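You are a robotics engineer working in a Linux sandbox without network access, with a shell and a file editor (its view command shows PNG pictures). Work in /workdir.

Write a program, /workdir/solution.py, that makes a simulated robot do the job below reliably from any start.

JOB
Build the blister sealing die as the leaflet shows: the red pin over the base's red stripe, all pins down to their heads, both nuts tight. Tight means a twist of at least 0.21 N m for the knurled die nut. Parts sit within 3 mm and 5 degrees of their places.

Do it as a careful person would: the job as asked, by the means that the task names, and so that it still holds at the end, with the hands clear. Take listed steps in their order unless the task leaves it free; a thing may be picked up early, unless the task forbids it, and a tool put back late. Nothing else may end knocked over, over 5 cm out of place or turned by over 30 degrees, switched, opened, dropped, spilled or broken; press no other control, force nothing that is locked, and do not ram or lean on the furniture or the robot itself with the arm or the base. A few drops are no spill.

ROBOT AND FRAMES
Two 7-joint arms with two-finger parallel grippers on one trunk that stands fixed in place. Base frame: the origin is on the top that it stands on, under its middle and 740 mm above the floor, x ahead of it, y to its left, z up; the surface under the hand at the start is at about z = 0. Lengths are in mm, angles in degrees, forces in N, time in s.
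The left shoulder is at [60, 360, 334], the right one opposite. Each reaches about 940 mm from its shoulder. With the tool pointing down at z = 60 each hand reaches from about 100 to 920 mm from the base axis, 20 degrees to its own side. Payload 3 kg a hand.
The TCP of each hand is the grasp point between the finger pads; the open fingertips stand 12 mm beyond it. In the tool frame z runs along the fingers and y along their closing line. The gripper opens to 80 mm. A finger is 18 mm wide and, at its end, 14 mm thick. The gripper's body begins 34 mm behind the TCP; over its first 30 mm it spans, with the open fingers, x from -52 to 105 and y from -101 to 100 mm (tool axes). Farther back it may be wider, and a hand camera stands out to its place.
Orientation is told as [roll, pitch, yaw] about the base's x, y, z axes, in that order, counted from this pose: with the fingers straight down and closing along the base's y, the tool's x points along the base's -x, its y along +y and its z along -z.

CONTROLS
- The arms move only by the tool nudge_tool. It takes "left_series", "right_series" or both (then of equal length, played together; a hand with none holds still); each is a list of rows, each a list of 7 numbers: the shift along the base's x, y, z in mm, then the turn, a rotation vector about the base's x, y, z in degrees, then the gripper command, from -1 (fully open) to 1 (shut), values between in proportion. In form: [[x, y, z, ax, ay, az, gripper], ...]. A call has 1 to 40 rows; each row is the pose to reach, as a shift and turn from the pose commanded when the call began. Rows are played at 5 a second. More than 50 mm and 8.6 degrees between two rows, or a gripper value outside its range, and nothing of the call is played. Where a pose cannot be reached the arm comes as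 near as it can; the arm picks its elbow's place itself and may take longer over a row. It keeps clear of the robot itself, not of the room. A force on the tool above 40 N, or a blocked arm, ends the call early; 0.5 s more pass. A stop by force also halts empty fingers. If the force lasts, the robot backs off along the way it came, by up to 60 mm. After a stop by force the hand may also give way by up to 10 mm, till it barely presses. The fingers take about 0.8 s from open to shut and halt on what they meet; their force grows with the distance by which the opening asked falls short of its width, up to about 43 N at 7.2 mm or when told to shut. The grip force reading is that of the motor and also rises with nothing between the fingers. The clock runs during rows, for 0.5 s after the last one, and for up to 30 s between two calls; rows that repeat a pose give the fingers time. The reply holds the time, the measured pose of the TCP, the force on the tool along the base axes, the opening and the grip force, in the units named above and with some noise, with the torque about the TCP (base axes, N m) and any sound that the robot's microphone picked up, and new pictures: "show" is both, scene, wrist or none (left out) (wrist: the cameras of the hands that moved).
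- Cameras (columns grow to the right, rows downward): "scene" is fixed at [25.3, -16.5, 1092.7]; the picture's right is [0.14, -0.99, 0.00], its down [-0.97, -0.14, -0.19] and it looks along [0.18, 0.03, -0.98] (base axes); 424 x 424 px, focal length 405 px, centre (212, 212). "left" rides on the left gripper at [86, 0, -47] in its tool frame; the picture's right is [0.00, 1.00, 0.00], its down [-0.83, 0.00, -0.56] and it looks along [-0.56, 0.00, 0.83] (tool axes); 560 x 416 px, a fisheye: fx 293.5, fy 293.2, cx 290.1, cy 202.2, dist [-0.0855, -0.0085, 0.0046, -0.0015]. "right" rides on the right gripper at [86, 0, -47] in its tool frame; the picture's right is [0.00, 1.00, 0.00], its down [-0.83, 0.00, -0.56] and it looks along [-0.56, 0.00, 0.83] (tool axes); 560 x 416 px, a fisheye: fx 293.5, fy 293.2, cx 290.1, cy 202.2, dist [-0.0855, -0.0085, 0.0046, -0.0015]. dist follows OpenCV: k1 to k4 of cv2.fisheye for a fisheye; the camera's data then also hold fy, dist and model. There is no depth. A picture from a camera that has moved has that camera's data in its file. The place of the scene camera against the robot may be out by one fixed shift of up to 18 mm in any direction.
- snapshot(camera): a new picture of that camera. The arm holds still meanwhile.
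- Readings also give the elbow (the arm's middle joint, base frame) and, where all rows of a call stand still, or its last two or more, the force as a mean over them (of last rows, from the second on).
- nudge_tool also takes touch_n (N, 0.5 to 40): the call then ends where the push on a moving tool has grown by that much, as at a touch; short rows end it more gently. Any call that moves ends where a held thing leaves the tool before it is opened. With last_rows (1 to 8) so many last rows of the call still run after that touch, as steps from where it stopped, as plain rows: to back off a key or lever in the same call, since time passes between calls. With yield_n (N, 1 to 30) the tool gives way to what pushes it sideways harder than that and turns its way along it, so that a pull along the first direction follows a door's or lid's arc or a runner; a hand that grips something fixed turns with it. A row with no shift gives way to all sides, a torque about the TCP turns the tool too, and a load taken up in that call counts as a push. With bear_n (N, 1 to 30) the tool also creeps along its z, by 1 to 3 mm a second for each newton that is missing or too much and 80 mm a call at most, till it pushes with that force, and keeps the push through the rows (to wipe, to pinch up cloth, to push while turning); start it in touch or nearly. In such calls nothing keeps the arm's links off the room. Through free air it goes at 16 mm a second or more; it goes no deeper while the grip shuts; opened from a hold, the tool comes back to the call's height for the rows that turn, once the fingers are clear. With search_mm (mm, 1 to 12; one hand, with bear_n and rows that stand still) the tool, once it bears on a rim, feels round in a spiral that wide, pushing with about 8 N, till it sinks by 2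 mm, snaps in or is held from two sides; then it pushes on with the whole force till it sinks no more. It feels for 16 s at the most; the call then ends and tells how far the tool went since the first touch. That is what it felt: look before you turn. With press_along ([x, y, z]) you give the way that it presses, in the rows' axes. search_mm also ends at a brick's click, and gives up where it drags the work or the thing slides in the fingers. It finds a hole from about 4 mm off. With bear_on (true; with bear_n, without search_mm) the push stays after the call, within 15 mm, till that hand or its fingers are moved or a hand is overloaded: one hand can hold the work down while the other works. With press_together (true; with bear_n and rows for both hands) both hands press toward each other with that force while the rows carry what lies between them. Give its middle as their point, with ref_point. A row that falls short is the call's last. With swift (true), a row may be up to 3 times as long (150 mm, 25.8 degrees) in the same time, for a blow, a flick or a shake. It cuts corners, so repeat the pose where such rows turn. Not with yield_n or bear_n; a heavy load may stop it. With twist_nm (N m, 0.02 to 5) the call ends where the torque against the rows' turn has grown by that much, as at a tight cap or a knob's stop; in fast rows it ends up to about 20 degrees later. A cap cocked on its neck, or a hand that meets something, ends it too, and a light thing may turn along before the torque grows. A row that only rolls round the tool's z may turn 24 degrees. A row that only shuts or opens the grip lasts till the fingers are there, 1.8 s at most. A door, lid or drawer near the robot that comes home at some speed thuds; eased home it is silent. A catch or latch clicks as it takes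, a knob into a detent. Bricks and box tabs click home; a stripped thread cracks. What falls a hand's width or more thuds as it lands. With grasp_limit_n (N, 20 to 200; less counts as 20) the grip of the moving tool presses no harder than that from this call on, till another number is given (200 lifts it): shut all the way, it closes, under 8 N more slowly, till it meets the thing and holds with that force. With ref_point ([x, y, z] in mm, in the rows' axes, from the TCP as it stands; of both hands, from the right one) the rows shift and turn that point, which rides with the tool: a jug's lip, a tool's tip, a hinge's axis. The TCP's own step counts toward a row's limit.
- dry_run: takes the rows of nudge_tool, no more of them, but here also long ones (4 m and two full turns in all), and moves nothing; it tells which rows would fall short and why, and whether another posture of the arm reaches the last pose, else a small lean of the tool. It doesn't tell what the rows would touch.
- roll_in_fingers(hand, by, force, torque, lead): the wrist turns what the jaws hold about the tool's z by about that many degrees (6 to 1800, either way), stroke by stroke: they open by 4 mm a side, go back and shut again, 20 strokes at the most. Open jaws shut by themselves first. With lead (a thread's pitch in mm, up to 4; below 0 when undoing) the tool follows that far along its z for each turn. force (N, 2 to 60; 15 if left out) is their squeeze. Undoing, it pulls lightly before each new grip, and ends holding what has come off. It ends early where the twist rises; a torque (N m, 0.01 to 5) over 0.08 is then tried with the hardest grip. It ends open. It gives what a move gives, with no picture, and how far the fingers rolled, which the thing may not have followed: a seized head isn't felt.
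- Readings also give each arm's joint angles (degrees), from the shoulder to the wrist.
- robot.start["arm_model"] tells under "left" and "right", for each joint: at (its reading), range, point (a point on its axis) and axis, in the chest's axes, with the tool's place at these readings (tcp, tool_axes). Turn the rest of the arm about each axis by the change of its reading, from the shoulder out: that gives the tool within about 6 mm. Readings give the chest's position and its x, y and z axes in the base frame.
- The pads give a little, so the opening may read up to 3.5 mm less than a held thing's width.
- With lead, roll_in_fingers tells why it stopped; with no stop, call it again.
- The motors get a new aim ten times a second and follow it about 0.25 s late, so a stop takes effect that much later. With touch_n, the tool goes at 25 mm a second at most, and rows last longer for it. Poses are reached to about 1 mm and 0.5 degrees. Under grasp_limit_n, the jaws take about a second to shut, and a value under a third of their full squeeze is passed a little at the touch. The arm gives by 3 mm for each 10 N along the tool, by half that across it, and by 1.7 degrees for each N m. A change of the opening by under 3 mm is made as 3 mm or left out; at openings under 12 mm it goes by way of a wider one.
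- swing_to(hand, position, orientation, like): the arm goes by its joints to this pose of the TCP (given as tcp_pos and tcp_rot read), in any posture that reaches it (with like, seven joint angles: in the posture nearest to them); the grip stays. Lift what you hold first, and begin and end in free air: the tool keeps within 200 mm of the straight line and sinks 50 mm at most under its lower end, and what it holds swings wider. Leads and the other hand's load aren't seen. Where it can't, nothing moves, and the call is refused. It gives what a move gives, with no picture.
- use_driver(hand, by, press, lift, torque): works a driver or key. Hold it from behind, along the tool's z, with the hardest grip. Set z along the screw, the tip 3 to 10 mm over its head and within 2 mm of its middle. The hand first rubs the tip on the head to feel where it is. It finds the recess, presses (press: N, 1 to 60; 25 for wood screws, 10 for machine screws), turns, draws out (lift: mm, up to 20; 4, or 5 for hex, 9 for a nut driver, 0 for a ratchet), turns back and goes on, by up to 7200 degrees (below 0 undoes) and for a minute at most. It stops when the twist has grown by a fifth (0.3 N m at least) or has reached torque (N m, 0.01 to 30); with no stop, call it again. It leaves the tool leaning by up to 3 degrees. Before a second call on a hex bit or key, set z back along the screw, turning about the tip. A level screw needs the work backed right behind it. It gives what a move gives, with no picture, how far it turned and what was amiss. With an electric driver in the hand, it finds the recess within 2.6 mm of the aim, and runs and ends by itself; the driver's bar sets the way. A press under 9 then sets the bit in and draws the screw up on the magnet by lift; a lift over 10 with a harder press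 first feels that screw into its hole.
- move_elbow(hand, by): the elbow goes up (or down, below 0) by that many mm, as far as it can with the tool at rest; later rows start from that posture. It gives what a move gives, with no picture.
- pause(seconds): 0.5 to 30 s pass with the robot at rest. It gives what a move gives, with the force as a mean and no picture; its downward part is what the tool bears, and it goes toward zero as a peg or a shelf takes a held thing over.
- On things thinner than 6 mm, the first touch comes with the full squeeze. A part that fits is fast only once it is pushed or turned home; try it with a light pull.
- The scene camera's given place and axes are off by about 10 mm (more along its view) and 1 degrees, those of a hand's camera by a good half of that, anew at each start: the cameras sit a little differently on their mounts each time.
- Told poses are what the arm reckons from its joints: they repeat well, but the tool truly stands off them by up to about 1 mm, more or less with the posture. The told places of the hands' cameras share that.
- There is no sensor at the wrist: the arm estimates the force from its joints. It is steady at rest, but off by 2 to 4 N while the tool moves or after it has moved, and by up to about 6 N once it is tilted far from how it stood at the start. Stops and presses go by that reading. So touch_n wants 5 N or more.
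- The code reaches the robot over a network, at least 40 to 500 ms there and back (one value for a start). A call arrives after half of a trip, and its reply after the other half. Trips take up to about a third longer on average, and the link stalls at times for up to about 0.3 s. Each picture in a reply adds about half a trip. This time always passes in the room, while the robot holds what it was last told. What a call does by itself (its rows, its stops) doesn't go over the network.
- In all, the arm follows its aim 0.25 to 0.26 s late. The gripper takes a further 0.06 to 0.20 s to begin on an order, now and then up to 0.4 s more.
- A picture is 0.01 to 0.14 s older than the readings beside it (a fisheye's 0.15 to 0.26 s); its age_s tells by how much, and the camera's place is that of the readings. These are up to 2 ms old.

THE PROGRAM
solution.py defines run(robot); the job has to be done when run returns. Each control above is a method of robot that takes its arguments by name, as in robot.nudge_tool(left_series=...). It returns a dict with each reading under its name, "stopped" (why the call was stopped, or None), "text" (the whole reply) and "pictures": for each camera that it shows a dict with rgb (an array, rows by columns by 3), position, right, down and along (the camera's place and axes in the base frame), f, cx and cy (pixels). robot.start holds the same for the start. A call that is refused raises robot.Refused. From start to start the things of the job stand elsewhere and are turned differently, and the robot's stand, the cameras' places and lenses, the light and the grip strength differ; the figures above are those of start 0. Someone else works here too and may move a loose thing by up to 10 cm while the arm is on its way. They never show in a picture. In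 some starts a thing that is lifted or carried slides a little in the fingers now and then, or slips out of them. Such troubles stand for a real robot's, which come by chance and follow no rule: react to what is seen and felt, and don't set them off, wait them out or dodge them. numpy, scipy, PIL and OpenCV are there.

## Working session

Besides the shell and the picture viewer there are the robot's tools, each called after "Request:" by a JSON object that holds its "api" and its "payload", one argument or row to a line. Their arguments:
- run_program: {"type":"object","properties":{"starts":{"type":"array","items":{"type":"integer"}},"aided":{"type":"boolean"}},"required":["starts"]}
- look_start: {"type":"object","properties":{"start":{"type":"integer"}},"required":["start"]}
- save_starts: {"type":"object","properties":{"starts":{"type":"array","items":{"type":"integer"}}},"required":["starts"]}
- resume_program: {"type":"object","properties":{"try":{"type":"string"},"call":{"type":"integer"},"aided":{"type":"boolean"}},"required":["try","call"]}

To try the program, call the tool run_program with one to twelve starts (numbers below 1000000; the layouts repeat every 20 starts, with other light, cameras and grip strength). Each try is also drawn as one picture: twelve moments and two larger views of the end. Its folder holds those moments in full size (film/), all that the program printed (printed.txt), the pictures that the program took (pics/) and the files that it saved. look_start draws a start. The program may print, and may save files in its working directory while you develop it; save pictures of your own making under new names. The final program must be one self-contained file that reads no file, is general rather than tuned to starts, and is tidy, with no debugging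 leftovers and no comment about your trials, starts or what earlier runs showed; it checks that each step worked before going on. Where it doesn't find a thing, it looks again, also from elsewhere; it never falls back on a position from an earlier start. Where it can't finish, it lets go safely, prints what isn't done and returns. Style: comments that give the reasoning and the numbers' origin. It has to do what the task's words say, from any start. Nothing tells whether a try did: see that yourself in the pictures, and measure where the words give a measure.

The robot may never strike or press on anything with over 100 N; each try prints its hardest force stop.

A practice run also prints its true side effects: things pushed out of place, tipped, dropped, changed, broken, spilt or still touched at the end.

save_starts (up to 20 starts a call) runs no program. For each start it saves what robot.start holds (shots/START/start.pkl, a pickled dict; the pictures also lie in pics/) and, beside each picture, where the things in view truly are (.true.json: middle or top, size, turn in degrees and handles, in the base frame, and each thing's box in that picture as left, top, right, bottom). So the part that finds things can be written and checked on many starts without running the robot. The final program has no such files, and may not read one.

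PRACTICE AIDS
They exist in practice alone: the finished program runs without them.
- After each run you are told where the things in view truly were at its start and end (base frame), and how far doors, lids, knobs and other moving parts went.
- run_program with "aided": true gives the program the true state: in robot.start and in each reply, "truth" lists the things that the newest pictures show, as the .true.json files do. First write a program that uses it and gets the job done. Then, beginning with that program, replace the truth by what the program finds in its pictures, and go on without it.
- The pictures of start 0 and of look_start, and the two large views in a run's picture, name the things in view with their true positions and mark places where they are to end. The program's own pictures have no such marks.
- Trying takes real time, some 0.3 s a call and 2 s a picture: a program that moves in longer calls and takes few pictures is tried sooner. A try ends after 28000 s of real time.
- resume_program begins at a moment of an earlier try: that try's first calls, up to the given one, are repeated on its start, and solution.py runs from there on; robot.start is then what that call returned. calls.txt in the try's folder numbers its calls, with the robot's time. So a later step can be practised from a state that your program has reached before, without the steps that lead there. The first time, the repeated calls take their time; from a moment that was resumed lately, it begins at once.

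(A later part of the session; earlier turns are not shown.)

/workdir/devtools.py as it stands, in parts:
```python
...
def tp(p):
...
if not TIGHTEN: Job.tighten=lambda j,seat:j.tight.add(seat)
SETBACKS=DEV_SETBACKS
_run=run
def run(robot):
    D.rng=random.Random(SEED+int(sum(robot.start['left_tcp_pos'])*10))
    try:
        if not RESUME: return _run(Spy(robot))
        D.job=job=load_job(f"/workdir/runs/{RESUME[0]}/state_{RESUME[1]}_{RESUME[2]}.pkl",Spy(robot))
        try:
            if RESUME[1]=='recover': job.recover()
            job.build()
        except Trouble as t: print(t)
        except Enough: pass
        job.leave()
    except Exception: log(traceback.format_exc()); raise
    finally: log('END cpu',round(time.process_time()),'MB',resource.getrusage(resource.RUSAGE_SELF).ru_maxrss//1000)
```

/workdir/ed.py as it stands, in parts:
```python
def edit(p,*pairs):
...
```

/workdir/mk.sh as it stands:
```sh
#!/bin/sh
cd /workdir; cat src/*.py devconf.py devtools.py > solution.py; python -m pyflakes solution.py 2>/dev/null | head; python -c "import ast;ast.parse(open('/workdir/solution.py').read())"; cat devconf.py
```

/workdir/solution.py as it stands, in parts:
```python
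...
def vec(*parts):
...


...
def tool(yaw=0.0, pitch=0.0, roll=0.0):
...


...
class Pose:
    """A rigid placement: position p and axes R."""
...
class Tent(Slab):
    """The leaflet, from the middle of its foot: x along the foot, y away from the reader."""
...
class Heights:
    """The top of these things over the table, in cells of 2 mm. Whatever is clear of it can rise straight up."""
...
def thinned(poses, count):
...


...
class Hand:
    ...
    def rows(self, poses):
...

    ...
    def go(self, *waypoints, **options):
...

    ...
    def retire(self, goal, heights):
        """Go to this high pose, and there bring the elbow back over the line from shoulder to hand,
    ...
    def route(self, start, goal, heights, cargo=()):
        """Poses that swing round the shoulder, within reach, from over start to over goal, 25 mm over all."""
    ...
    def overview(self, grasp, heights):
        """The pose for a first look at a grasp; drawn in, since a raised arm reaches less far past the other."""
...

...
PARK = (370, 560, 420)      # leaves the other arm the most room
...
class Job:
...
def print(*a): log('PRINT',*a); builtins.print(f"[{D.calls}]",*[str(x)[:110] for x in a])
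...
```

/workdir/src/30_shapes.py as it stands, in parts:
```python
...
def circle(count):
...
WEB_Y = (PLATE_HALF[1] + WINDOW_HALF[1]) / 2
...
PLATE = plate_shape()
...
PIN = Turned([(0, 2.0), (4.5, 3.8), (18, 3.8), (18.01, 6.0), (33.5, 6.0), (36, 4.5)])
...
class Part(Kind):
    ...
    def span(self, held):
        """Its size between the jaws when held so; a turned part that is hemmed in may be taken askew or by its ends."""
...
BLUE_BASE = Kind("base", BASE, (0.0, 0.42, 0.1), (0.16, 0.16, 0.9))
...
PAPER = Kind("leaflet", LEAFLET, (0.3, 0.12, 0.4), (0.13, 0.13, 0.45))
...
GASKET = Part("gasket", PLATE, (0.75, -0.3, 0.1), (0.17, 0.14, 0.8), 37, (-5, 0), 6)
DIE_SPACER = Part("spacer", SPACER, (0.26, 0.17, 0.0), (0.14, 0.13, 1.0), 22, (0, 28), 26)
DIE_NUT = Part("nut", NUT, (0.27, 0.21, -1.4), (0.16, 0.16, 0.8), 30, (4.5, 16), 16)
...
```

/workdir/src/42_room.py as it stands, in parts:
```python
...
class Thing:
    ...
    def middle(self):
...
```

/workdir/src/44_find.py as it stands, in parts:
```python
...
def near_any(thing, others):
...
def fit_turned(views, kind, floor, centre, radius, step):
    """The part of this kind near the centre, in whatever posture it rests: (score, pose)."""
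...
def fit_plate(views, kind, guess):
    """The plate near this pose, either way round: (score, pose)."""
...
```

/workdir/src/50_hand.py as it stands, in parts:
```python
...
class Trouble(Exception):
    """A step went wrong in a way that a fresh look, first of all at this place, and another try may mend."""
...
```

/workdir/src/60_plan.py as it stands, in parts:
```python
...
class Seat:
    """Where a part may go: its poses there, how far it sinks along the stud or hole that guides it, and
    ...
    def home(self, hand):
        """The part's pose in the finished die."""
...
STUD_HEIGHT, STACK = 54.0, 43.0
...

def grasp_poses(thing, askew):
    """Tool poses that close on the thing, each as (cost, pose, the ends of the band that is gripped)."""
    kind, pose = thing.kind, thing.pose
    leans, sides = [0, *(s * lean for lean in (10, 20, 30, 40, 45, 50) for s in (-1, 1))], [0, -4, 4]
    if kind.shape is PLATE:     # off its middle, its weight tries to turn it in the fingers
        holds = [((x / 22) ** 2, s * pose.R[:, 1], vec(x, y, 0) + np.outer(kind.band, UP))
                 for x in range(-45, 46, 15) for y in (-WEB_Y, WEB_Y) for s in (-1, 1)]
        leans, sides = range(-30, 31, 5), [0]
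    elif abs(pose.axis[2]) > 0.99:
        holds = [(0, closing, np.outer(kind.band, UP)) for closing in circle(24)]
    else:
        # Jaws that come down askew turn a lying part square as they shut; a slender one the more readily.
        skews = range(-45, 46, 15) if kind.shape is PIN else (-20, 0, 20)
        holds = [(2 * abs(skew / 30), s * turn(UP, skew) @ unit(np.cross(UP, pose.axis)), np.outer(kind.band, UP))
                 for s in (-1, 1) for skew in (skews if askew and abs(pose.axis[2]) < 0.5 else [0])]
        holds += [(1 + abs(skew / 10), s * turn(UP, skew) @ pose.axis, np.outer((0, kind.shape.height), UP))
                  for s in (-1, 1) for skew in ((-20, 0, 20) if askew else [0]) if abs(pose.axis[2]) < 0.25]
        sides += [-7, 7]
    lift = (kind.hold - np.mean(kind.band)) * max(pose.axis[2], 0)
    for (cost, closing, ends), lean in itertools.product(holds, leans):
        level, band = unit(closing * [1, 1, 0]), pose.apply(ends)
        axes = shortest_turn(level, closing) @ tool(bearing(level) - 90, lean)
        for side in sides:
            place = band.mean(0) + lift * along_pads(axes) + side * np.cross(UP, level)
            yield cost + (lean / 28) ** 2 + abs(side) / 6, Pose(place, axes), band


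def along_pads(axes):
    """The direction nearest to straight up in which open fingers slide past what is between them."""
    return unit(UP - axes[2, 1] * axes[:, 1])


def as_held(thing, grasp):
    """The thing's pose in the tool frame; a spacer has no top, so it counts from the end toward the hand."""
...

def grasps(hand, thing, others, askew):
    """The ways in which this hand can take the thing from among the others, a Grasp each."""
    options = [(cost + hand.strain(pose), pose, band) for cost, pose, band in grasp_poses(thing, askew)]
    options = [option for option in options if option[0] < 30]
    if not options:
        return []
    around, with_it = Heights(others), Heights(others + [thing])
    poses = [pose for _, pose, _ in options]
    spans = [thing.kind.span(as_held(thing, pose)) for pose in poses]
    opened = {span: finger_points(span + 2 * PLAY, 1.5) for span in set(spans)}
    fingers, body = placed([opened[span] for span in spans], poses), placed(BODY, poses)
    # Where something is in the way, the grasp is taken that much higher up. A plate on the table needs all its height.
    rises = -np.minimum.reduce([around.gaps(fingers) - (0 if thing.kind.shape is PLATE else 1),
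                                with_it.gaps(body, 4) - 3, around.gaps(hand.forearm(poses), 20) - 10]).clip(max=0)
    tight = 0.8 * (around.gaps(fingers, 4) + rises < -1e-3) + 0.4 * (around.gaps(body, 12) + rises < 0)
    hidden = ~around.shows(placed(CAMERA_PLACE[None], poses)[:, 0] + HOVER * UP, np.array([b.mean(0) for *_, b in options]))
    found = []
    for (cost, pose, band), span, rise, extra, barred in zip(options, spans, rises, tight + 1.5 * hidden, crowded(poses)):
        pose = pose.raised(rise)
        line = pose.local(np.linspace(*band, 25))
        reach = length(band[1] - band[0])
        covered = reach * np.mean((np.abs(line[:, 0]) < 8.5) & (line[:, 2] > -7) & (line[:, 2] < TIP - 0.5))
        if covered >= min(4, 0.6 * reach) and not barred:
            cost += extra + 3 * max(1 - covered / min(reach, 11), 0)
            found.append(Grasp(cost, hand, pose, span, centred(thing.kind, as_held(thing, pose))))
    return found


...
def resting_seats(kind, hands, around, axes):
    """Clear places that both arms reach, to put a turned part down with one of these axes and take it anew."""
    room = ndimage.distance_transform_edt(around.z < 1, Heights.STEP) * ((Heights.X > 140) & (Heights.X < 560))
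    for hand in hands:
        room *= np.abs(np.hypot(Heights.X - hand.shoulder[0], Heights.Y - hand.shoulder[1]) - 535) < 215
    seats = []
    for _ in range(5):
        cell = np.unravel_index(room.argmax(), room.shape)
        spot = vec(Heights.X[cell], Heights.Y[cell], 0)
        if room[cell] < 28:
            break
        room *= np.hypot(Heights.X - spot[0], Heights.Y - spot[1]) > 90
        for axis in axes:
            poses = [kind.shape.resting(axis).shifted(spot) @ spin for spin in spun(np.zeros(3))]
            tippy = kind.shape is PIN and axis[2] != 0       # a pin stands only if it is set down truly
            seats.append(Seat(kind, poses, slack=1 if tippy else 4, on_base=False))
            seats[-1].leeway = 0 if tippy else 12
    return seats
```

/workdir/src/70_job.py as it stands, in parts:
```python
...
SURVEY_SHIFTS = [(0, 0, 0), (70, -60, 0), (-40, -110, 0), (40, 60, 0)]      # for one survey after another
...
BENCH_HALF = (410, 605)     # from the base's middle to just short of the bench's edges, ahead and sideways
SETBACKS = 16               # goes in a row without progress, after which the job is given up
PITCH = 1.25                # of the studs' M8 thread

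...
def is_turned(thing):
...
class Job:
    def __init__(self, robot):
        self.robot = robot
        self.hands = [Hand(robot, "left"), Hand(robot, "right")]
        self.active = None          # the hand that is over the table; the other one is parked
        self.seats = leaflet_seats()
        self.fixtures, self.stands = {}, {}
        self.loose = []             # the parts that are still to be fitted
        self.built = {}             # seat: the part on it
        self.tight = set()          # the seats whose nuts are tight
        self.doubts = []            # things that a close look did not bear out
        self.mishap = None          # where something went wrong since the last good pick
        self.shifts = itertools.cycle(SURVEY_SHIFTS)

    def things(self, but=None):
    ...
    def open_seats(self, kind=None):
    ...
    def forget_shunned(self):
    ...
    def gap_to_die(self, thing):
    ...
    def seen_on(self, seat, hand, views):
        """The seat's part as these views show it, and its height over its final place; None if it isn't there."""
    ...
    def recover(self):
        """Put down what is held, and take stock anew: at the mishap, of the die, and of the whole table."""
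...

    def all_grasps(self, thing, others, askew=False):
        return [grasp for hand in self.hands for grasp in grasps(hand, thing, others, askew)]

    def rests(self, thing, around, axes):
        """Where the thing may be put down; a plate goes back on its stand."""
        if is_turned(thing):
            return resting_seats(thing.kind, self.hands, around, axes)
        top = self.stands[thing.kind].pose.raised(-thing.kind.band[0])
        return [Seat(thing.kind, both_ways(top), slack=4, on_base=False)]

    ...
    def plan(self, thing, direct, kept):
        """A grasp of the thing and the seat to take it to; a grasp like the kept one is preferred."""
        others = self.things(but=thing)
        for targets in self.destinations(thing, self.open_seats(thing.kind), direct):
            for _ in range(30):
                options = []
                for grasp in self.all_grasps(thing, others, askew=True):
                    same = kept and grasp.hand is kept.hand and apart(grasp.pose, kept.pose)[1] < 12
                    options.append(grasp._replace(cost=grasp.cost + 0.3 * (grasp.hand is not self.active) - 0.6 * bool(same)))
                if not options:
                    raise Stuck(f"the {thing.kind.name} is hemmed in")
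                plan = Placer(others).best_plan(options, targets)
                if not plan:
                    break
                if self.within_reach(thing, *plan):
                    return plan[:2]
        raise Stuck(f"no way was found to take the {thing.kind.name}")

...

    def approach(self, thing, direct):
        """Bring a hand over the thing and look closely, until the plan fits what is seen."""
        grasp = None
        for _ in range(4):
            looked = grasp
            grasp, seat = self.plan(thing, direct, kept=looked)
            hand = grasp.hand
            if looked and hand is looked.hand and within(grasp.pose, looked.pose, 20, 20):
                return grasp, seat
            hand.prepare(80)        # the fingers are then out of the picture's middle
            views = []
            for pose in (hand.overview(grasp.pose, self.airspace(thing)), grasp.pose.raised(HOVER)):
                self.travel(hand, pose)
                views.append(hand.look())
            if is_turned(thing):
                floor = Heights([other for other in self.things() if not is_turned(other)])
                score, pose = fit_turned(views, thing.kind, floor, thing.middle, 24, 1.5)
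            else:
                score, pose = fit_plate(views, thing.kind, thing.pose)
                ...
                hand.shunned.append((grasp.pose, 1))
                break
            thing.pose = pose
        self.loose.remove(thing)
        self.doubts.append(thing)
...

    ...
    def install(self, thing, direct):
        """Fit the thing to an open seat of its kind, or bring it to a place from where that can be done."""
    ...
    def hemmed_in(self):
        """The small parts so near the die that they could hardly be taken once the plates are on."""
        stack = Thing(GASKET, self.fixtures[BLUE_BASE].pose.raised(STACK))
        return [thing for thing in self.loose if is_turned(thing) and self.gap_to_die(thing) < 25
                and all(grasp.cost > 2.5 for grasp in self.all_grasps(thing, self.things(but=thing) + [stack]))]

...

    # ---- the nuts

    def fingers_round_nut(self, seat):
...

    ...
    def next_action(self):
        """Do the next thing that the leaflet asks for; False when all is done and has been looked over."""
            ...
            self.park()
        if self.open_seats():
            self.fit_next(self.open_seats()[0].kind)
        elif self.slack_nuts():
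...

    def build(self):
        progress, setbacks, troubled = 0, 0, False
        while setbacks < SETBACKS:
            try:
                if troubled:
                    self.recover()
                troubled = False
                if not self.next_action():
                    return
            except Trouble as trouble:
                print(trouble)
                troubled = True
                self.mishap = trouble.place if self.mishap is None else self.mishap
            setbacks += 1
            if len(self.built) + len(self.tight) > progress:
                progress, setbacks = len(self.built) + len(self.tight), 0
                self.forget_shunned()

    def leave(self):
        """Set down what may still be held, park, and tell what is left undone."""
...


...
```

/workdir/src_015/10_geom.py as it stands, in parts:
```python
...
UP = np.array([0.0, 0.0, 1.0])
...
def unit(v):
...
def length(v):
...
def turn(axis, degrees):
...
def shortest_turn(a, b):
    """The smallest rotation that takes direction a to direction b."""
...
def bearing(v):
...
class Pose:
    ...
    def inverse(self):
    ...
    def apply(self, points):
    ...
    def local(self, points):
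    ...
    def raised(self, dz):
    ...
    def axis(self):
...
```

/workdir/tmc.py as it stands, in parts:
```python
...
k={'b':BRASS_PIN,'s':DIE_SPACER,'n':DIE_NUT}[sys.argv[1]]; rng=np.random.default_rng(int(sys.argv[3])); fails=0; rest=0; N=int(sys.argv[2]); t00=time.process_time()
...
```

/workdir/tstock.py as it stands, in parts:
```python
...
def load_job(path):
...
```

```bash
cd /workdir && cat > exp_probe2.py <<'EOF'

def run(robot):
    job=Job(robot); L,R=job.hands; air=Heights([],least=Tent.HEIGHT); free=Heights([],least=40)
    for hand in job.hands: hand.go(Pose(vec(hand.aim.p[:2], PARK[2]), hand.aim.R))
    L.retire(Pose(PARK,tool()),air)
    out=open('log.txt','w')
    for park in [(370,-560,420),(480,-560,520),(560,-420,560),(560,-250,620),(250,-700,420),(60,-760,420)]:
        R.retire(Pose(park,tool()),air)
        print('PARK',park,R.pose.p.round(),np.round(R.joints),file=out,flush=True)
        for y in (-300,-365,-430):
            line=''
            for lean in (0,-20):
                for z in (30,80):
                    best=None
                    for x in (290,270,255,240,225,210,195):
                        g=Pose((x,y,z),tool(-90,lean)); o=L.overview(g,free)
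                        legs=[L.route(L.aim,o,free),[g]]
                        legs=[[*thinned(leg,9),leg[-1],leg[-1]] for leg in legs]
                        text=robot.dry_run(**L.rows(sum(legs,[])))['text']
                        short=[int(row) for rows in re.findall(r"fall short: row ([\d, ]+)", text) for row in re.findall(r"\d+", rows)]
                        if len(sum(legs,[])) in short: break
                        best=x
                    why=re.search(r"\(row \d+: ([^;]+)",text)
                    line+=f" | lean {lean} z {z}: {best} {why[1][-9:] if why else ''}"
            print('  y',y,line,file=out,flush=True)
EOF
cat src/*.py exp_probe2.py > solution.py
```

```text
(no output)
```

Request:
{"api": "run_program", "payload": {
  "starts": [15],
  "aided": true
}}

```text
start 15: the program ran to its end; ended at 105 s after 215 calls; force stops 0; side effects: none; picture: runs/020_start15/film.png
truly, at the start (base frame, mm): brown cavity plate middle [230.0, 205.0, 21.0], turned -90.0 degrees; orange sealing gasket middle [230.0, -465.0, 19.0], turned -90.0 degrees; brass guide pin middle [453.0, 145.0, 18.0], turned -132.0 degrees; brass guide pin middle [298.0, 26.0, 18.0], turned -134.0 degrees; red stop pin middle [420.0, 51.0, 18.0], turned -11.0 degrees; die spacer middle [386.0, -346.0, 18.0], turned -90.0 degrees; die spacer middle [386.0, -396.0, 18.0], turned -90.0 degrees; knurled die nut middle [386.0, -446.0, 12.0], turned -90.0 degrees; knurled die nut middle [386.0, -501.0, 12.0], turned -90.0 degrees; leaflet middle [566.0, -93.0, 133.0], turned -90.0 degrees; die parts tray middle [386.0, -426.0, 6.0], turned -90.0 degrees
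truly, at the end (base frame, mm): brown cavity plate middle [230.0, 205.0, 21.0], turned -90.0 degrees; orange sealing gasket middle [230.0, -465.0, 19.0], turned -90.0 degrees; brass guide pin middle [453.0, 145.0, 18.0], turned -132.0 degrees; brass guide pin middle [298.0, 26.0, 18.0], turned -134.0 degrees; red stop pin middle [420.0, 51.0, 18.0], turned -11.0 degrees; die spacer middle [386.0, -346.0, 18.0], turned -90.0 degrees; die spacer middle [386.0, -396.0, 18.0], turned -90.0 degrees; knurled die nut middle [386.0, -446.0, 12.0], turned -90.0 degrees; knurled die nut middle [386.0, -501.0, 12.0], turned -90.0 degrees
```

```bash
cd /workdir && cat runs/020_start15/log.txt
```

```text
PARK (370, -560, 420) [ 370. -560.  420.] [-33. -35.   0. 139.   0.  76. -33.]
  y -300  | lean 0 z 30: 255 ot's body | lean 0 z 80: 255 other arm | lean -20 z 30: 255 ot's body | lean -20 z 80: 255 ot's body
  y -365  | lean 0 z 30: 290 other arm | lean 0 z 80: 290 other arm | lean -20 z 30: 290 ot's body | lean -20 z 80: 270 other arm
  y -430  | lean 0 z 30: None other arm | lean 0 z 80: None other arm | lean -20 z 30: 290 ot's body | lean -20 z 80: 270 other arm
PARK (480, -560, 520) [ 480. -560.  520.] [-26. -16.   0. 109.   0.  88. -26.]
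  y -300  | lean 0 z 30: 255 ot's body | lean 0 z 80: 255 ot's body | lean -20 z 30: 255 ot's body | lean -20 z 80: 255 ot's body
  y -365  | lean 0 z 30: 290 ot's body | lean 0 z 80: 270 other arm | lean -20 z 30: 290 ot's body | lean -20 z 80: 270 other arm
  y -430  | lean 0 z 30: None other arm | lean 0 z 80: None other arm | lean -20 z 30: 290 ot's body | lean -20 z 80: 270 other arm
PARK (560, -420, 560) [ 560. -419.  560.] [-12.  -8.   5.  94.   1.  94.  -7.]
  y -300  | lean 0 z 30: 255 ot's body | lean 0 z 80: 255 ot's body | lean -20 z 30: 255 ot's body | lean -20 z 80: 255 ot's body
  y -365  | lean 0 z 30: 290 ot's body | lean 0 z 80: 270 other arm | lean -20 z 30: 290 ot's body | lean -20 z 80: 270 ot's body
  y -430  | lean 0 z 30: None stretched | lean 0 z 80: None stretched | lean -20 z 30: 290 ot's body | lean -20 z 80: 270 ot's body
PARK (560, -250, 620) [ 560. -251.  620.] [ -3.  -2.  15.  78.   0. 104.  12.]
  y -300  | lean 0 z 30: 255 ot's body | lean 0 z 80: 255 ot's body | lean -20 z 30: 255 ot's body | lean -20 z 80: 255 ot's body
  y -365  | lean 0 z 30: 290 ot's body | lean 0 z 80: 270 other arm | lean -20 z 30: 290 ot's body | lean -20 z 80: 270 ot's body
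  y -430  | lean 0 z 30: None stretched | lean 0 z 80: None stretched | lean -20 z 30: 290 ot's body | lean -20 z 80: 270 ot's body
PARK (250, -700, 420) [ 250. -700.  420.] [-58. -31.  -2. 136.  -1.  75. -60.]
  y -300  | lean 0 z 30: 255 ot's body | lean 0 z 80: 255 other arm | lean -20 z 30: 255 ot's body | lean -20 z 80: 255 ot's body
  y -365  | lean 0 z 30: 290 other arm | lean 0 z 80: None other arm | lean -20 z 30: 290 ot's body | lean -20 z 80: 270 other arm
  y -430  | lean 0 z 30: None other arm | lean 0 z 80: None other arm | lean -20 z 30: 290 ot's body | lean -20 z 80: 255 other arm
PARK (60, -760, 420) [  60. -760.  420.] [-89. -29.  -1. 134.  -1.  74. -90.]
  y -300  | lean 0 z 30: 255 ot's body | lean 0 z 80: 255 ot's body | lean -20 z 30: 255 ot's body | lean -20 z 80: 255 ot's body
  y -365  | lean 0 z 30: 290 ot's body | lean 0 z 80: 290 other arm | lean -20 z 30: 270 ot's body | lean -20 z 80: 270 ot's body
  y -430  | lean 0 z 30: None other arm | lean 0 z 80: None other arm | lean -20 z 30: 290 ot's body | lean -20 z 80: 255 other arm
```

```bash
cd /workdir
python - <<'EOF'
from ed import edit
edit('src/60_plan.py',
(('def grasp_poses(','def along_pads'),'''def holds(thing, makeshift):
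    """Where the jaws may shut on the thing: (cost, closing line, ends of the gripped band, shift of the hand).

    Makeshift holds leave it to the shutting jaws to turn a lying part square, or to draw a plate toward them."""
    kind, pose = thing.kind, thing.pose
    band, across = np.outer(kind.band, UP), unit(np.cross(UP, pose.axis))
    if kind.shape is PLATE:     # off its middle, its weight tries to turn it in the fingers
        return [((x / 22) ** 2 + out / 6, pose.R[:, 1], vec(x, side * WEB_Y, 0) + band, side * out * pose.R[:, 1])
                for x in range(-45, 46, 15) for side in (-1, 1) for out in ((0, 14) if makeshift else [0])]
    if abs(pose.axis[2]) > 0.99:
        ways, shifts = [(0, closing, band) for closing in circle(24)[:12]], (0, -4, 4)
    else:       # a slender part is the more readily turned
        lying, shifts = abs(pose.axis[2]) < 0.5, (0, -4, 4, -7, 7)
        skews = [0] if not (makeshift and lying) else range(-45, 46, 15) if kind.shape is PIN else (-20, 0, 20)
        ways = [(abs(skew / 15), turn(UP, skew) @ across, band) for skew in skews]
        ways += [(1 + abs(skew / 10), turn(UP, skew) @ pose.axis, np.outer((0, kind.shape.height), UP))
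                 for skew in ((-20, 0, 20) if makeshift else [0]) if abs(pose.axis[2]) < 0.25]
    return [(cost + abs(shift) / 6, closing, ends, shift * unit(np.cross(UP, closing)))
            for cost, closing, ends in ways for shift in shifts]


def grasp_poses(thing, makeshift):
    """Tool poses that close on the thing, each as (cost, pose, the ends of the band that is gripped)."""
    kind, pose = thing.kind, thing.pose
    leans = range(-30, 31, 5) if kind.shape is PLATE else [0, *(s * lean for lean in (10, 20, 30, 40, 45, 50) for s in (-1, 1))]
    lift = (kind.hold - np.mean(kind.band)) * max(pose.axis[2], 0)
    for (cost, closing, ends, shift), sign in itertools.product(holds(thing, makeshift), (-1, 1)):
        level, band = unit(sign * closing * [1, 1, 0]), pose.apply(ends)
        tipped = shortest_turn(level, sign * closing)
        for lean in leans:
            axes = tipped @ tool(bearing(level) - 90, lean)
            yield cost + (lean / 28) ** 2, Pose(band.mean(0) + lift * along_pads(axes) + shift, axes), band


'''),
('''def grasps(hand, thing, others, askew):''','''def grasps(hand, thing, others, makeshift):'''),
("grasp_poses(thing, askew)]","grasp_poses(thing, makeshift)]"),
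('''    spans = [thing.kind.span(as_held(thing, pose)) for pose in poses]
''','''    spans = [thing.kind.span(as_held(thing, pose)) + round(2 * abs(pose.local(band.mean(0))[1])) for _, pose, band in options]
'''),
('''            tippy = kind.shape is PIN and axis[2] != 0       # a pin stands only if it is set down truly
            seats.append(Seat(kind, poses, slack=1 if tippy else 4, on_base=False))
            seats[-1].leeway = 0 if tippy else 12
''','''            # A part rights itself from 0.6 of its tipping angle; a pin stands only if it is set down truly.
            leeway = 12 if axis[2] == 0 else 0 if kind.shape is PIN else 0.6 * bearing((kind.shape.middle[2], kind.shape.r[0]))
            seats.append(Seat(kind, poses, slack=4 if leeway else 1, on_base=False))
            seats[-1].leeway = leeway
'''))
edit('src/70_job.py',
("SETBACKS = 16               # goes in a row without progress, after which the job is given up\n",
"""PATIENCE = 4                # goes in a row that pick nothing up, after which the die is opened to look inside
SETBACKS, GOES = 10, 70     # such goes, and goes in all (13 do when nothing goes wrong), after which the job is given up
"""),
("""        self.shifts = itertools.cycle(SURVEY_SHIFTS)
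""","""        self.fruitless = 0          # and how often
        self.dismantling = False
        self.shifts = itertools.cycle(SURVEY_SHIFTS)
"""),
("""    def all_grasps(self, thing, others, askew=False):
        return [grasp for hand in self.hands for grasp in grasps(hand, thing, others, askew)]
""","""    def all_grasps(self, thing, others, makeshift=False):
        return [grasp for hand in self.hands for grasp in grasps(hand, thing, others, makeshift)]
"""),
("askew=True","makeshift=True"),
(("            if is_turned(thing):\n                floor = Heights([other","            thing.pose = pose\n"),"""            pose = self.seen_closely(thing, hand, views)
            if not pose:
                hand.shunned.append((grasp.pose, 1))
                break
"""),
("""    def approach(self, thing, direct):""","""    def seen_closely(self, thing, hand, views):
        \"\"\"The thing's pose in these views from above it, or None.\"\"\"
        if not is_turned(thing):
            score, pose = fit_plate(views, thing.kind, thing.pose)
        else:
            for seat in self.open_seats(thing.kind):
                if length((seat.home(hand).p - thing.pose.p)[:2]) < 3 and thing.pose.tilt < 8:
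                    seen, _ = self.seen_on(seat, hand, views)
                    return seen and seen.pose
            floor = Heights([other for other in self.things() if not is_turned(other)])
            score, pose = fit_turned(views, thing.kind, floor, thing.middle, 24, 1.5)
        # A poor fit at the same place a second time is more likely a part in poor light than none.
        return pose if score > (0.33 if near_any(thing, self.doubts) else 0.42) else None

    def approach(self, thing, direct):"""),
("        self.mishap = None\n        hand.load","        self.mishap, self.fruitless = None, 0\n        hand.load"),
("""        stack = Thing(GASKET, self.fixtures[BLUE_BASE].pose.raised(STACK))
        return [thing for thing in self.loose if is_turned(thing) and self.gap_to_die(thing) < 25
""","""        stack = Thing(GASKET, self.fixtures[BLUE_BASE].pose.raised(STACK))
        return [thing for thing in self.loose if is_turned(thing) and self.gap_to_die(thing) < (25 if thing.pose.tilt < 20 else 70)
"""),
("""    # ---- the nuts
""","""    def dismantle(self):
        \"\"\"Take the last part off again, or, once the plates are off, have a look at what lay under them.\"\"\"
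        seat = next((seat for seat in reversed(self.seats) if seat in self.built), None)
        if not seat or seat.kind in (DIE_SPACER, DIE_NUT):
            self.dismantling = False
            raise Trouble("the die is taken apart as far as it can be", self.fixtures[BLUE_BASE].pose.p)
        self.loose.append(self.built.pop(seat))
        self.install(self.loose[-1], direct=False)

    # ---- the nuts
"""),
("""        if self.open_seats():
            self.fit_next""","""        # A part that can be neither found nor got at has most likely fallen through the window, or against the die.
        self.dismantling |= self.fruitless == PATIENCE
        if self.dismantling:
            self.dismantle()
        elif self.open_seats():
            self.fit_next"""),
(("    def build(self):","    def leave(self)"),'''    def build(self):
        troubled = False
        for _ in range(GOES):
            try:
                if troubled:
                    self.recover()
                troubled = False
                if not self.next_action():
                    return
                self.forget_shunned()
            except Trouble as trouble:
                print(trouble)
                troubled = True
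                self.mishap = trouble.place if self.mishap is None else self.mishap
                self.fruitless += 1
                if self.fruitless == SETBACKS:
                    return

'''))
edit('devtools.py',("SETBACKS=DEV_SETBACKS\n",""),
("""        try:
            if RESUME[1]=='recover'""","""        job.__dict__.setdefault('fruitless',FRUITLESS); job.__dict__.setdefault('dismantling',False)
        if PAPER in job.fixtures and job.fixtures[PAPER].pose.p[0]<0: del job.fixtures[PAPER]
        try:
            if RESUME[1]=='recover'"""))
EOF
cat > tst.py <<'EOF'
# tst.py run call [x y z az tilt]: plan the next part from a saved state
from tstock import *
from tplan import tp
for arg in sys.argv[1:]:
    run,n,*o=arg.split(); j=load_job(f'runs/{run}/state_next_action_{n}.pkl')
    def wr(t,*plan): j.last=plan; return True
    j.within_reach=wr; k=j.open_seats()[0].kind; j.forget_shunned()
    if o:
        x,y,z,az,tilt=map(float,o); ax=turn(UP,az)@turn([0,1,0],tilt)@UP; th=Thing(k,Pose(vec(x,y,z)-ax*k.shape.height/2,shortest_turn(UP,ax))) if k.shape is not PLATE else Thing(k,Pose(vec(x,y,z),turn(UP,az)))
        j.loose=[t for t in j.loose if t.kind is not k]+[th]
    else: th=next(t for t in j.loose if t.kind is k)
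    t0=time.time()
    try: j.plan(th,True,None); g,s,p=j.last; print(arg,k.name,g.hand.side,f"{g.cost:.1f}+{p.cost:.1f} span {g.span} {tp(g.pose)} -> {tp(p.part@g.held.inverse())} {'' if s.on_base else 'REST'} {time.time()-t0:.1f}s")
    except Trouble as e: print(arg,e)
EOF
python tst.py "019_start15 411" "019_start12 849" "019_start14 462 372 -169 11 15 112" "019_start1 319 259 -145 55.5 -89 0"; (timeout 500 python tplan.py q 0 1 2 3 4 5 6 7 8 9 > /tmp/m0.txt 2>&1 & timeout 500 python tplan.py q 10 11 12 13 14 15 16 17 18 19 > /tmp/m1.txt 2>&1; wait); cat /tmp/m0.txt /tmp/m1.txt | tr -s ' ' | cut -c1-150
```

```text
019_start15 411 gasket left 2.9+0.1 span 65 [ 271. -359.   49.] [  0. -83.] -> [ 288. -128.   61.] [-15. -90.]  0.4s
019_start12 849 brass pin left 3.3+0.1 span 24 [ 380. -167.   17.] [   0. -171.] -> [551. 196.  18.] [  -1. -135.] REST 14.9s
019_start14 462 372 -169 11 15 112 brass pin left 2.0+0.4 span 17 [ 379. -167.   16.] [ -20. -180.] -> [493. 249.  14.] [ 3. -0.] REST 19.6s
019_start1 319 259 -145 55.5 -89 0 gasket left 0.5+0.0 span 37 [ 296. -144.   63.] [  0. -89.] -> [287. -80.  63.] [  0. -90.]  0.6s
0
1
2
 brass l 0.1+0.4 [413. 256. 14.] [ 0. -90.] -> [390. 304. 13.] [ 0. -135.] short 0 REST 28.5s
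 brass r 4.0+2.7 [390. 304. 17.] [ 40. -135.] -> [300. 0. 63.] [-50. 120.] short 7 3.2s
3
4
5
6
 brass l 1.5+0.6 [560. 143. 34.] [-30. -75.] -> [344. -40. 70.] [ -30. -105.] short 0 0.8s
7
8
 gasket l 1.6+0.3 [ 268. -465. 27.] [-20. -90.] -> [ 288. -130. 61.] [-20. -90.] short 0 0.4s
 nut r 0.2+0.0 [ 387. -426. 20.] [ 0. 45.] -> [376. 114. 16.] [ 0. 105.] short 0 REST 8.9s
9
10
 gasket l 1.6+0.3 [ 268. -465. 27.] [-20. -90.] -> [ 288. -130. 61.] [-20. -90.] short 0 0.4s
 nut r 0.6+0.1 [ 352. -468. 20.] [ 10. -45.] -> [366. 120. 16.] [ 10. 150.] short 0 REST 8.0s
11
 gasket r 1.2+0.4 [ 318. -465. 27.] [-15. 90.] -> [ 338. -130. 61.] [-15. 90.] short 0 0.5s
 brass l 1.4+0.6 [582. 127. 34.] [-30. -60.] -> [ 344. -170. 70.] [ -30. -105.] short 0 0.7s
 nut r 0.8+0.0 [ 401. -473. 20.] [ 0. -30.] -> [440. 172. 16.] [ 0. 90.] short 0 REST 8.2s
12
 hemmed [323.83 -58. 1.2 ]
 brass l 0.2+0.5 [308. -58. 28.] [ 10. -180.] -> [ 385. -101. 31.] [-27. -75.] short 0 REST 5.8s
 gasket l 1.6+0.3 [ 268. -465. 27.] [-20. -90.] -> [ 288. -130. 61.] [-20. -90.] short 0 0.5s
13
 gasket l 1.6+0.3 [ 268. -465. 27.] [-20. -90.] -> [ 288. -130. 61.] [-20. -90.] short 0 0.5s
 nut r 0.4+0.0 [ 351. -490. 20.] [ 0. 30.] -> [364. 120. 16.] [ 0. 105.] short 0 REST 8.8s
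14
 gasket r 1.2+0.4 [ 318. -465. 27.] [-15. 90.] -> [ 338. -130. 61.] [-15. 90.] short 0 0.5s
 nut r 0.7+0.0 [ 434. -487. 20.] [ 0. 30.] -> [459. 168. 16.] [ 0. 105.] short 0 REST 7.3s
15
 gasket l 1.6+0.3 [ 268. -465. 27.] [-20. -90.] -> [ 288. -130. 61.] [-20. -90.] short 0 0.4s
 nut r 0.7+0.0 [ 389. -499. 20.] [ 0. 30.] -> [367. 84. 16.] [ 0. 105.] short 0 REST 8.9s
16
17
 brass l 2.3+0.0 [231. 94. 34.] [0. 0.] -> [345. -16. 70.] [ 0. -105.] short 0 0.6s
18
 gasket r 1.2+0.4 [ 318. -465. 27.] [-15. 90.] -> [ 338. -130. 61.] [-15. 90.] short 0 0.4s
 nut r 0.1+0.0 [ 420. -474. 20.] [ 0. -30.] -> [418. 80. 16.] [ 0. 90.] short 0 REST 9.2s
19
 brass l 2.1+0.0 [ 231. -196. 34.] [0. 0.] -> [ 345. -116. 70.] [ 0. -105.] short 0 0.7s
 nut r 0.3+1.6 [ 406. -417. 20.] [10. 45.] -> [ 300. -198. 79.] [ 10. 105.] short 0 2.0s
```

```bash
cd /workdir && cat devconf.py && cat mk.sh && wc -l src/*.py && cat devtools.py && ls runs | tail -30
```

```text
DROP_P={'all':0.45}; MAX_DROPS=6; TIGHTEN=False; DEV_SETBACKS=8; SEED=1; RESUME=None
#!/bin/sh
cd /workdir; cat src/*.py devconf.py devtools.py > solution.py; python -m pyflakes solution.py 2>/dev/null | head; python -c "import ast;ast.parse(open('/workdir/solution.py').read())"; cat devconf.py
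   11 src/00_head.py
   90 src/10_geom.py
  172 src/20_view.py
  206 src/30_shapes.py
   18 src/40_calib.py
   60 src/42_room.py
  288 src/44_find.py
  262 src/50_hand.py
  218 src/60_plan.py
  569 src/70_job.py
 1894 total


# ======================= dev logging =======================
import pickle, builtins, time, traceback, resource, random
LOG=open("log.txt","w"); META=open("views.pkl","wb")
np.set_printoptions(suppress=True,linewidth=220,precision=1)
class D: calls=0; t=0.0; truth=[]; job=None; fuse=None; drops=0; rng=None; dry=0
def log(*a): builtins.print(f"[{D.calls} {D.t:.0f}s]",*a,file=LOG,flush=True)
def print(*a): log('PRINT',*a); builtins.print(f"[{D.calls}]",*[str(x)[:110] for x in a])
def ps(p):
    if p is None: return 'None'
    return f"{p.p} tilt {p.tilt:.1f}"+(f" az {bearing(p.axis):.0f}" if p.tilt>3 else '')+f" yaw {bearing(p.R[:,0]):.1f}"
def tp(p):
    r=Rotation.from_matrix(p.R@TOOL_DOWN).as_euler('xyz',degrees=True); return f"{p.p} rpy {r}"
def tru(kind,near):
    n={'brass pin':'brass','red pin':'red stop'}.get(kind.name,kind.name.split()[0])
    c=[t for t in D.truth if n in t['name']]
    if not c: return 'truth -'
    t=min(c,key=lambda t:length(vec(t['centre'])-near))
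    c=vec(t['centre']); 
    if kind.shape is PLATE: c[2]-=kind.band[0]/-2*-1
    return f"truth {c} tilt {t.get('tilt')} yaw {t['yaw']} ERR {near-c}"
class Spy:
    def __init__(s,r): s.r=r; s.start=r.start; s.Refused=r.Refused
    def __getattr__(s,n):
        f=getattr(s.r,n)
        def g(**k):
            h=k.get('hand') or ('left' if 'left_series' in k else 'right'); hand=D.job and D.job.active
            if n=='nudge_tool' and D.fuse is not None and hand and hand.load:
                rows=k[h+'_series']; cut=int(D.fuse/0.2); D.fuse-=0.2*len(rows)+0.5
                if 'touch_n' in k or 'bear_n' in k: D.fuse=None
                elif cut<len(rows)+1:
                    cut=max(min(cut,len(rows)),0); rows=(rows+[rows[-1]]*4)[:cut+3]
                    rows=[r[:6]+[1-(hand.opening+9)/40 if i>=cut else r[6]] for i,r in enumerate(rows)]
                    f(**{h+'_series':rows},show='none'); D.calls+=1; D.fuse=None; D.drops+=1
                    log('FORCED DROP',hand.load.kind.name); k={h+'_series':[[0,0,0,0,0,0,1]],'show':'none'}
            r=f(**k); D.calls+=1; D.t=r.get('time',D.t)
            if n=='snapshot': D.truth=r.get('truth',[])
            if n=='dry_run':
                if 'every row' not in r['text']: log('  dry',r['text'][:170])
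            elif n not in('pause','snapshot'):
                o={a:b for a,b in k.items() if a not in('show','left_series','right_series','hand','like','position','orientation')}
                x=' | '.join(l for l in r['text'].split('\n') if not l.startswith(('left_','right_','chest','time','stopped','truth')) and 'joints allow' not in l)[:200]
                log('    ',n[:5],h[0],len(k.get(h+'_series',[])),o or '',vec(r[h+'_tcp_pos']),vec(r[h+'_tcp_rot']),'F',vec(r[h+'_wrist_force']),'Tz',r[h+'_ft_torque'][2],'w',r[h+'_grip_width'],'q',','.join(str(round(q)) for q in r[h+'_joint angles']),('STOP '+r['stopped'][:95]) if r['stopped'] else '',x)
            return r
        return g
_look=Hand.look
def look(h):
    v=_look(h); v.call=D.calls
    pickle.dump(dict(call=D.calls,hand=h.side,p=h.pose.p,R=h.pose.R,width=h.opening,mount=h.mount_error,truth=D.truth,who=[f.name for f in traceback.extract_stack()[-7:-1]],
        load=h.load and (h.load.kind.name,h.held.p,h.held.R)),META); META.flush()
    return v
Hand.look=look
def after(owner,name,show):
    f=getattr(owner,name) if owner else globals()[name]
    def g(*a,**k):
        t=time.process_time(); r=f(*a,**k); s=show(r,*a)
        if s: log(name,s,f'cpu {time.process_time()-t:.1f}')
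        return r
    setattr(owner,name,g) if owner else globals().__setitem__(name,g)
def mid(k,p): return p.apply(k.shape.middle)
after(None,'calibrate',lambda r,*a:f"mount {r[0]} base {ps(r[1])} q {r[2]:.2f} from {a[1].p}")
after(None,'find_plate',lambda r,v,k,h:f"{k.name} {ps(r)} {r and tru(k,mid(k,r))}")
after(None,'fit_plate',lambda r,v,k,g:len(v)==2 and f"{k.name} {r[0]:.2f} {ps(r[1])} {tru(k,mid(k,r[1]))}")
after(None,'fit_turned',lambda r,v,k,f,c,rad,*a:rad<15 and f"{k.name} {r[0]:.2f} {ps(r[1])} {tru(k,mid(k,r[1]))}")
after(None,'find_turned',lambda r,p,k,*a:f"{k.name} "+' '.join(f"{s:.2f}@{t.middle.round().astype(int)}/{t.pose.tilt:.0f}" for s,t in r[:6]))
after(None,'fit_held',lambda r,v,k,h:f"{k.name} change {r.p-h.p} {apart(r,h)[1]:.1f}deg; world {ps(v.tool@r)} {tru(k,mid(k,v.tool@r))}")
after(None,'fit_seated',lambda r,v,k,s,d:f"{k.name} n={len(v)} {r[0]:.2f} off {r[1].p-s.p} tilt {r[1].tilt:.1f} {tru(k,mid(k,r[1]))}")
after(Job,'take_stock',lambda r,j,*a:'\n      '+'\n      '.join(f"{t.kind.name} {ps(t.pose)}" for t in [*j.fixtures.values(),*j.loose])+'\n     ')
after(Job,'within_reach',lambda r,j,t,g,s,p:r and f"PLAN {t.kind.name} at {ps(t.pose)} -> {g.hand.side} cost {g.cost:.1f}+{p.cost:.1f} grasp {tp(g.pose)} place {tp(p.part@g.held.inverse())} short {p.short:.1f} {'' if s.on_base else 'REST'}")
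after(Job,'lower',lambda r,j,h,s,p:f"{s.kind.name} ok={r} over seat {(h.pose@h.held).p-p.part.p}")
after(Job,'takes_twist',lambda r,*a:f"{r}")
NAMED={n:v for n,v in globals().items() if isinstance(v,(Kind,Slab,Turned))}
class Dump(pickle.Pickler):
    def persistent_id(s,o):
        if isinstance(o,Spy): return 'robot'
        if isinstance(o,itertools.cycle): return 'cycle'
        if isinstance(o,(Kind,Slab,Turned)): return next(n for n,v in NAMED.items() if v is o)
        if isinstance(o,type) and o in (Pose,Thing,Seat,Hand,Job): return 'class '+o.__name__
def load_job(path,robot):
    class Load(pickle.Unpickler):
        def persistent_load(s,n): return robot if n=='robot' else itertools.cycle(SURVEY_SHIFTS) if n=='cycle' else globals()[n.split()[-1]]
    return Load(open(path,'rb')).load()
def dumping(name):
    f=getattr(Job,name)
    def g(j,*a,**k):
        D.job=j
        with open(f"state_{name}_{D.calls}.pkl",'wb') as o: Dump(o).dump(j)
        log('STATE',name); return f(j,*a,**k)
    setattr(Job,name,g)
dumping('recover'); dumping('next_action')
class Enough(Exception): pass
_next=Job.next_action
def next_action(j):
    if RESUME and len(RESUME)>3 and len(j.built)+len(j.tight)>=RESUME[3]: raise Enough
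    return _next(j)
Job.next_action=next_action
_pick=Job.pick
def pick(j,thing,grasp):
    D.fuse=D.rng.uniform(0.6,5.5) if D.rng.random()<DROP_P.get(thing.kind.name,DROP_P.get('all',0)) and D.drops<MAX_DROPS else None
    return _pick(j,thing,grasp)
Job.pick=pick
if not TIGHTEN: Job.tighten=lambda j,seat:j.tight.add(seat)
_run=run
def run(robot):
    D.rng=random.Random(SEED+int(sum(robot.start['left_tcp_pos'])*10))
    try:
        if not RESUME: return _run(Spy(robot))
        D.job=job=load_job(f"/workdir/runs/{RESUME[0]}/state_{RESUME[1]}_{RESUME[2]}.pkl",Spy(robot))
        job.__dict__.setdefault('fruitless',FRUITLESS); job.__dict__.setdefault('dismantling',False)
        if PAPER in job.fixtures and job.fixtures[PAPER].pose.p[0]<0: del job.fixtures[PAPER]
        try:
            if RESUME[1]=='recover': job.recover()
            job.build()
        except Trouble as t: print(t)
        except Enough: pass
        job.leave()
    except Exception: log(traceback.format_exc()); raise
    finally: log('END cpu',round(time.process_time()),'MB',resource.getrusage(resource.RUSAGE_SELF).ru_maxrss//1000)
015_start16
015_start17
015_start19
015_start2
015_start3
015_start5
015_start6
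015_start8
015_start9
016_start12
017_start10
017_start11
017_start12
017_start13
017_start15
017_start19
017_start2
017_start8
018_start10
019_start0
019_start1
019_start12
019_start13
019_start14
019_start15
019_start18
019_start4
019_start5
019_start7
020_start15
```

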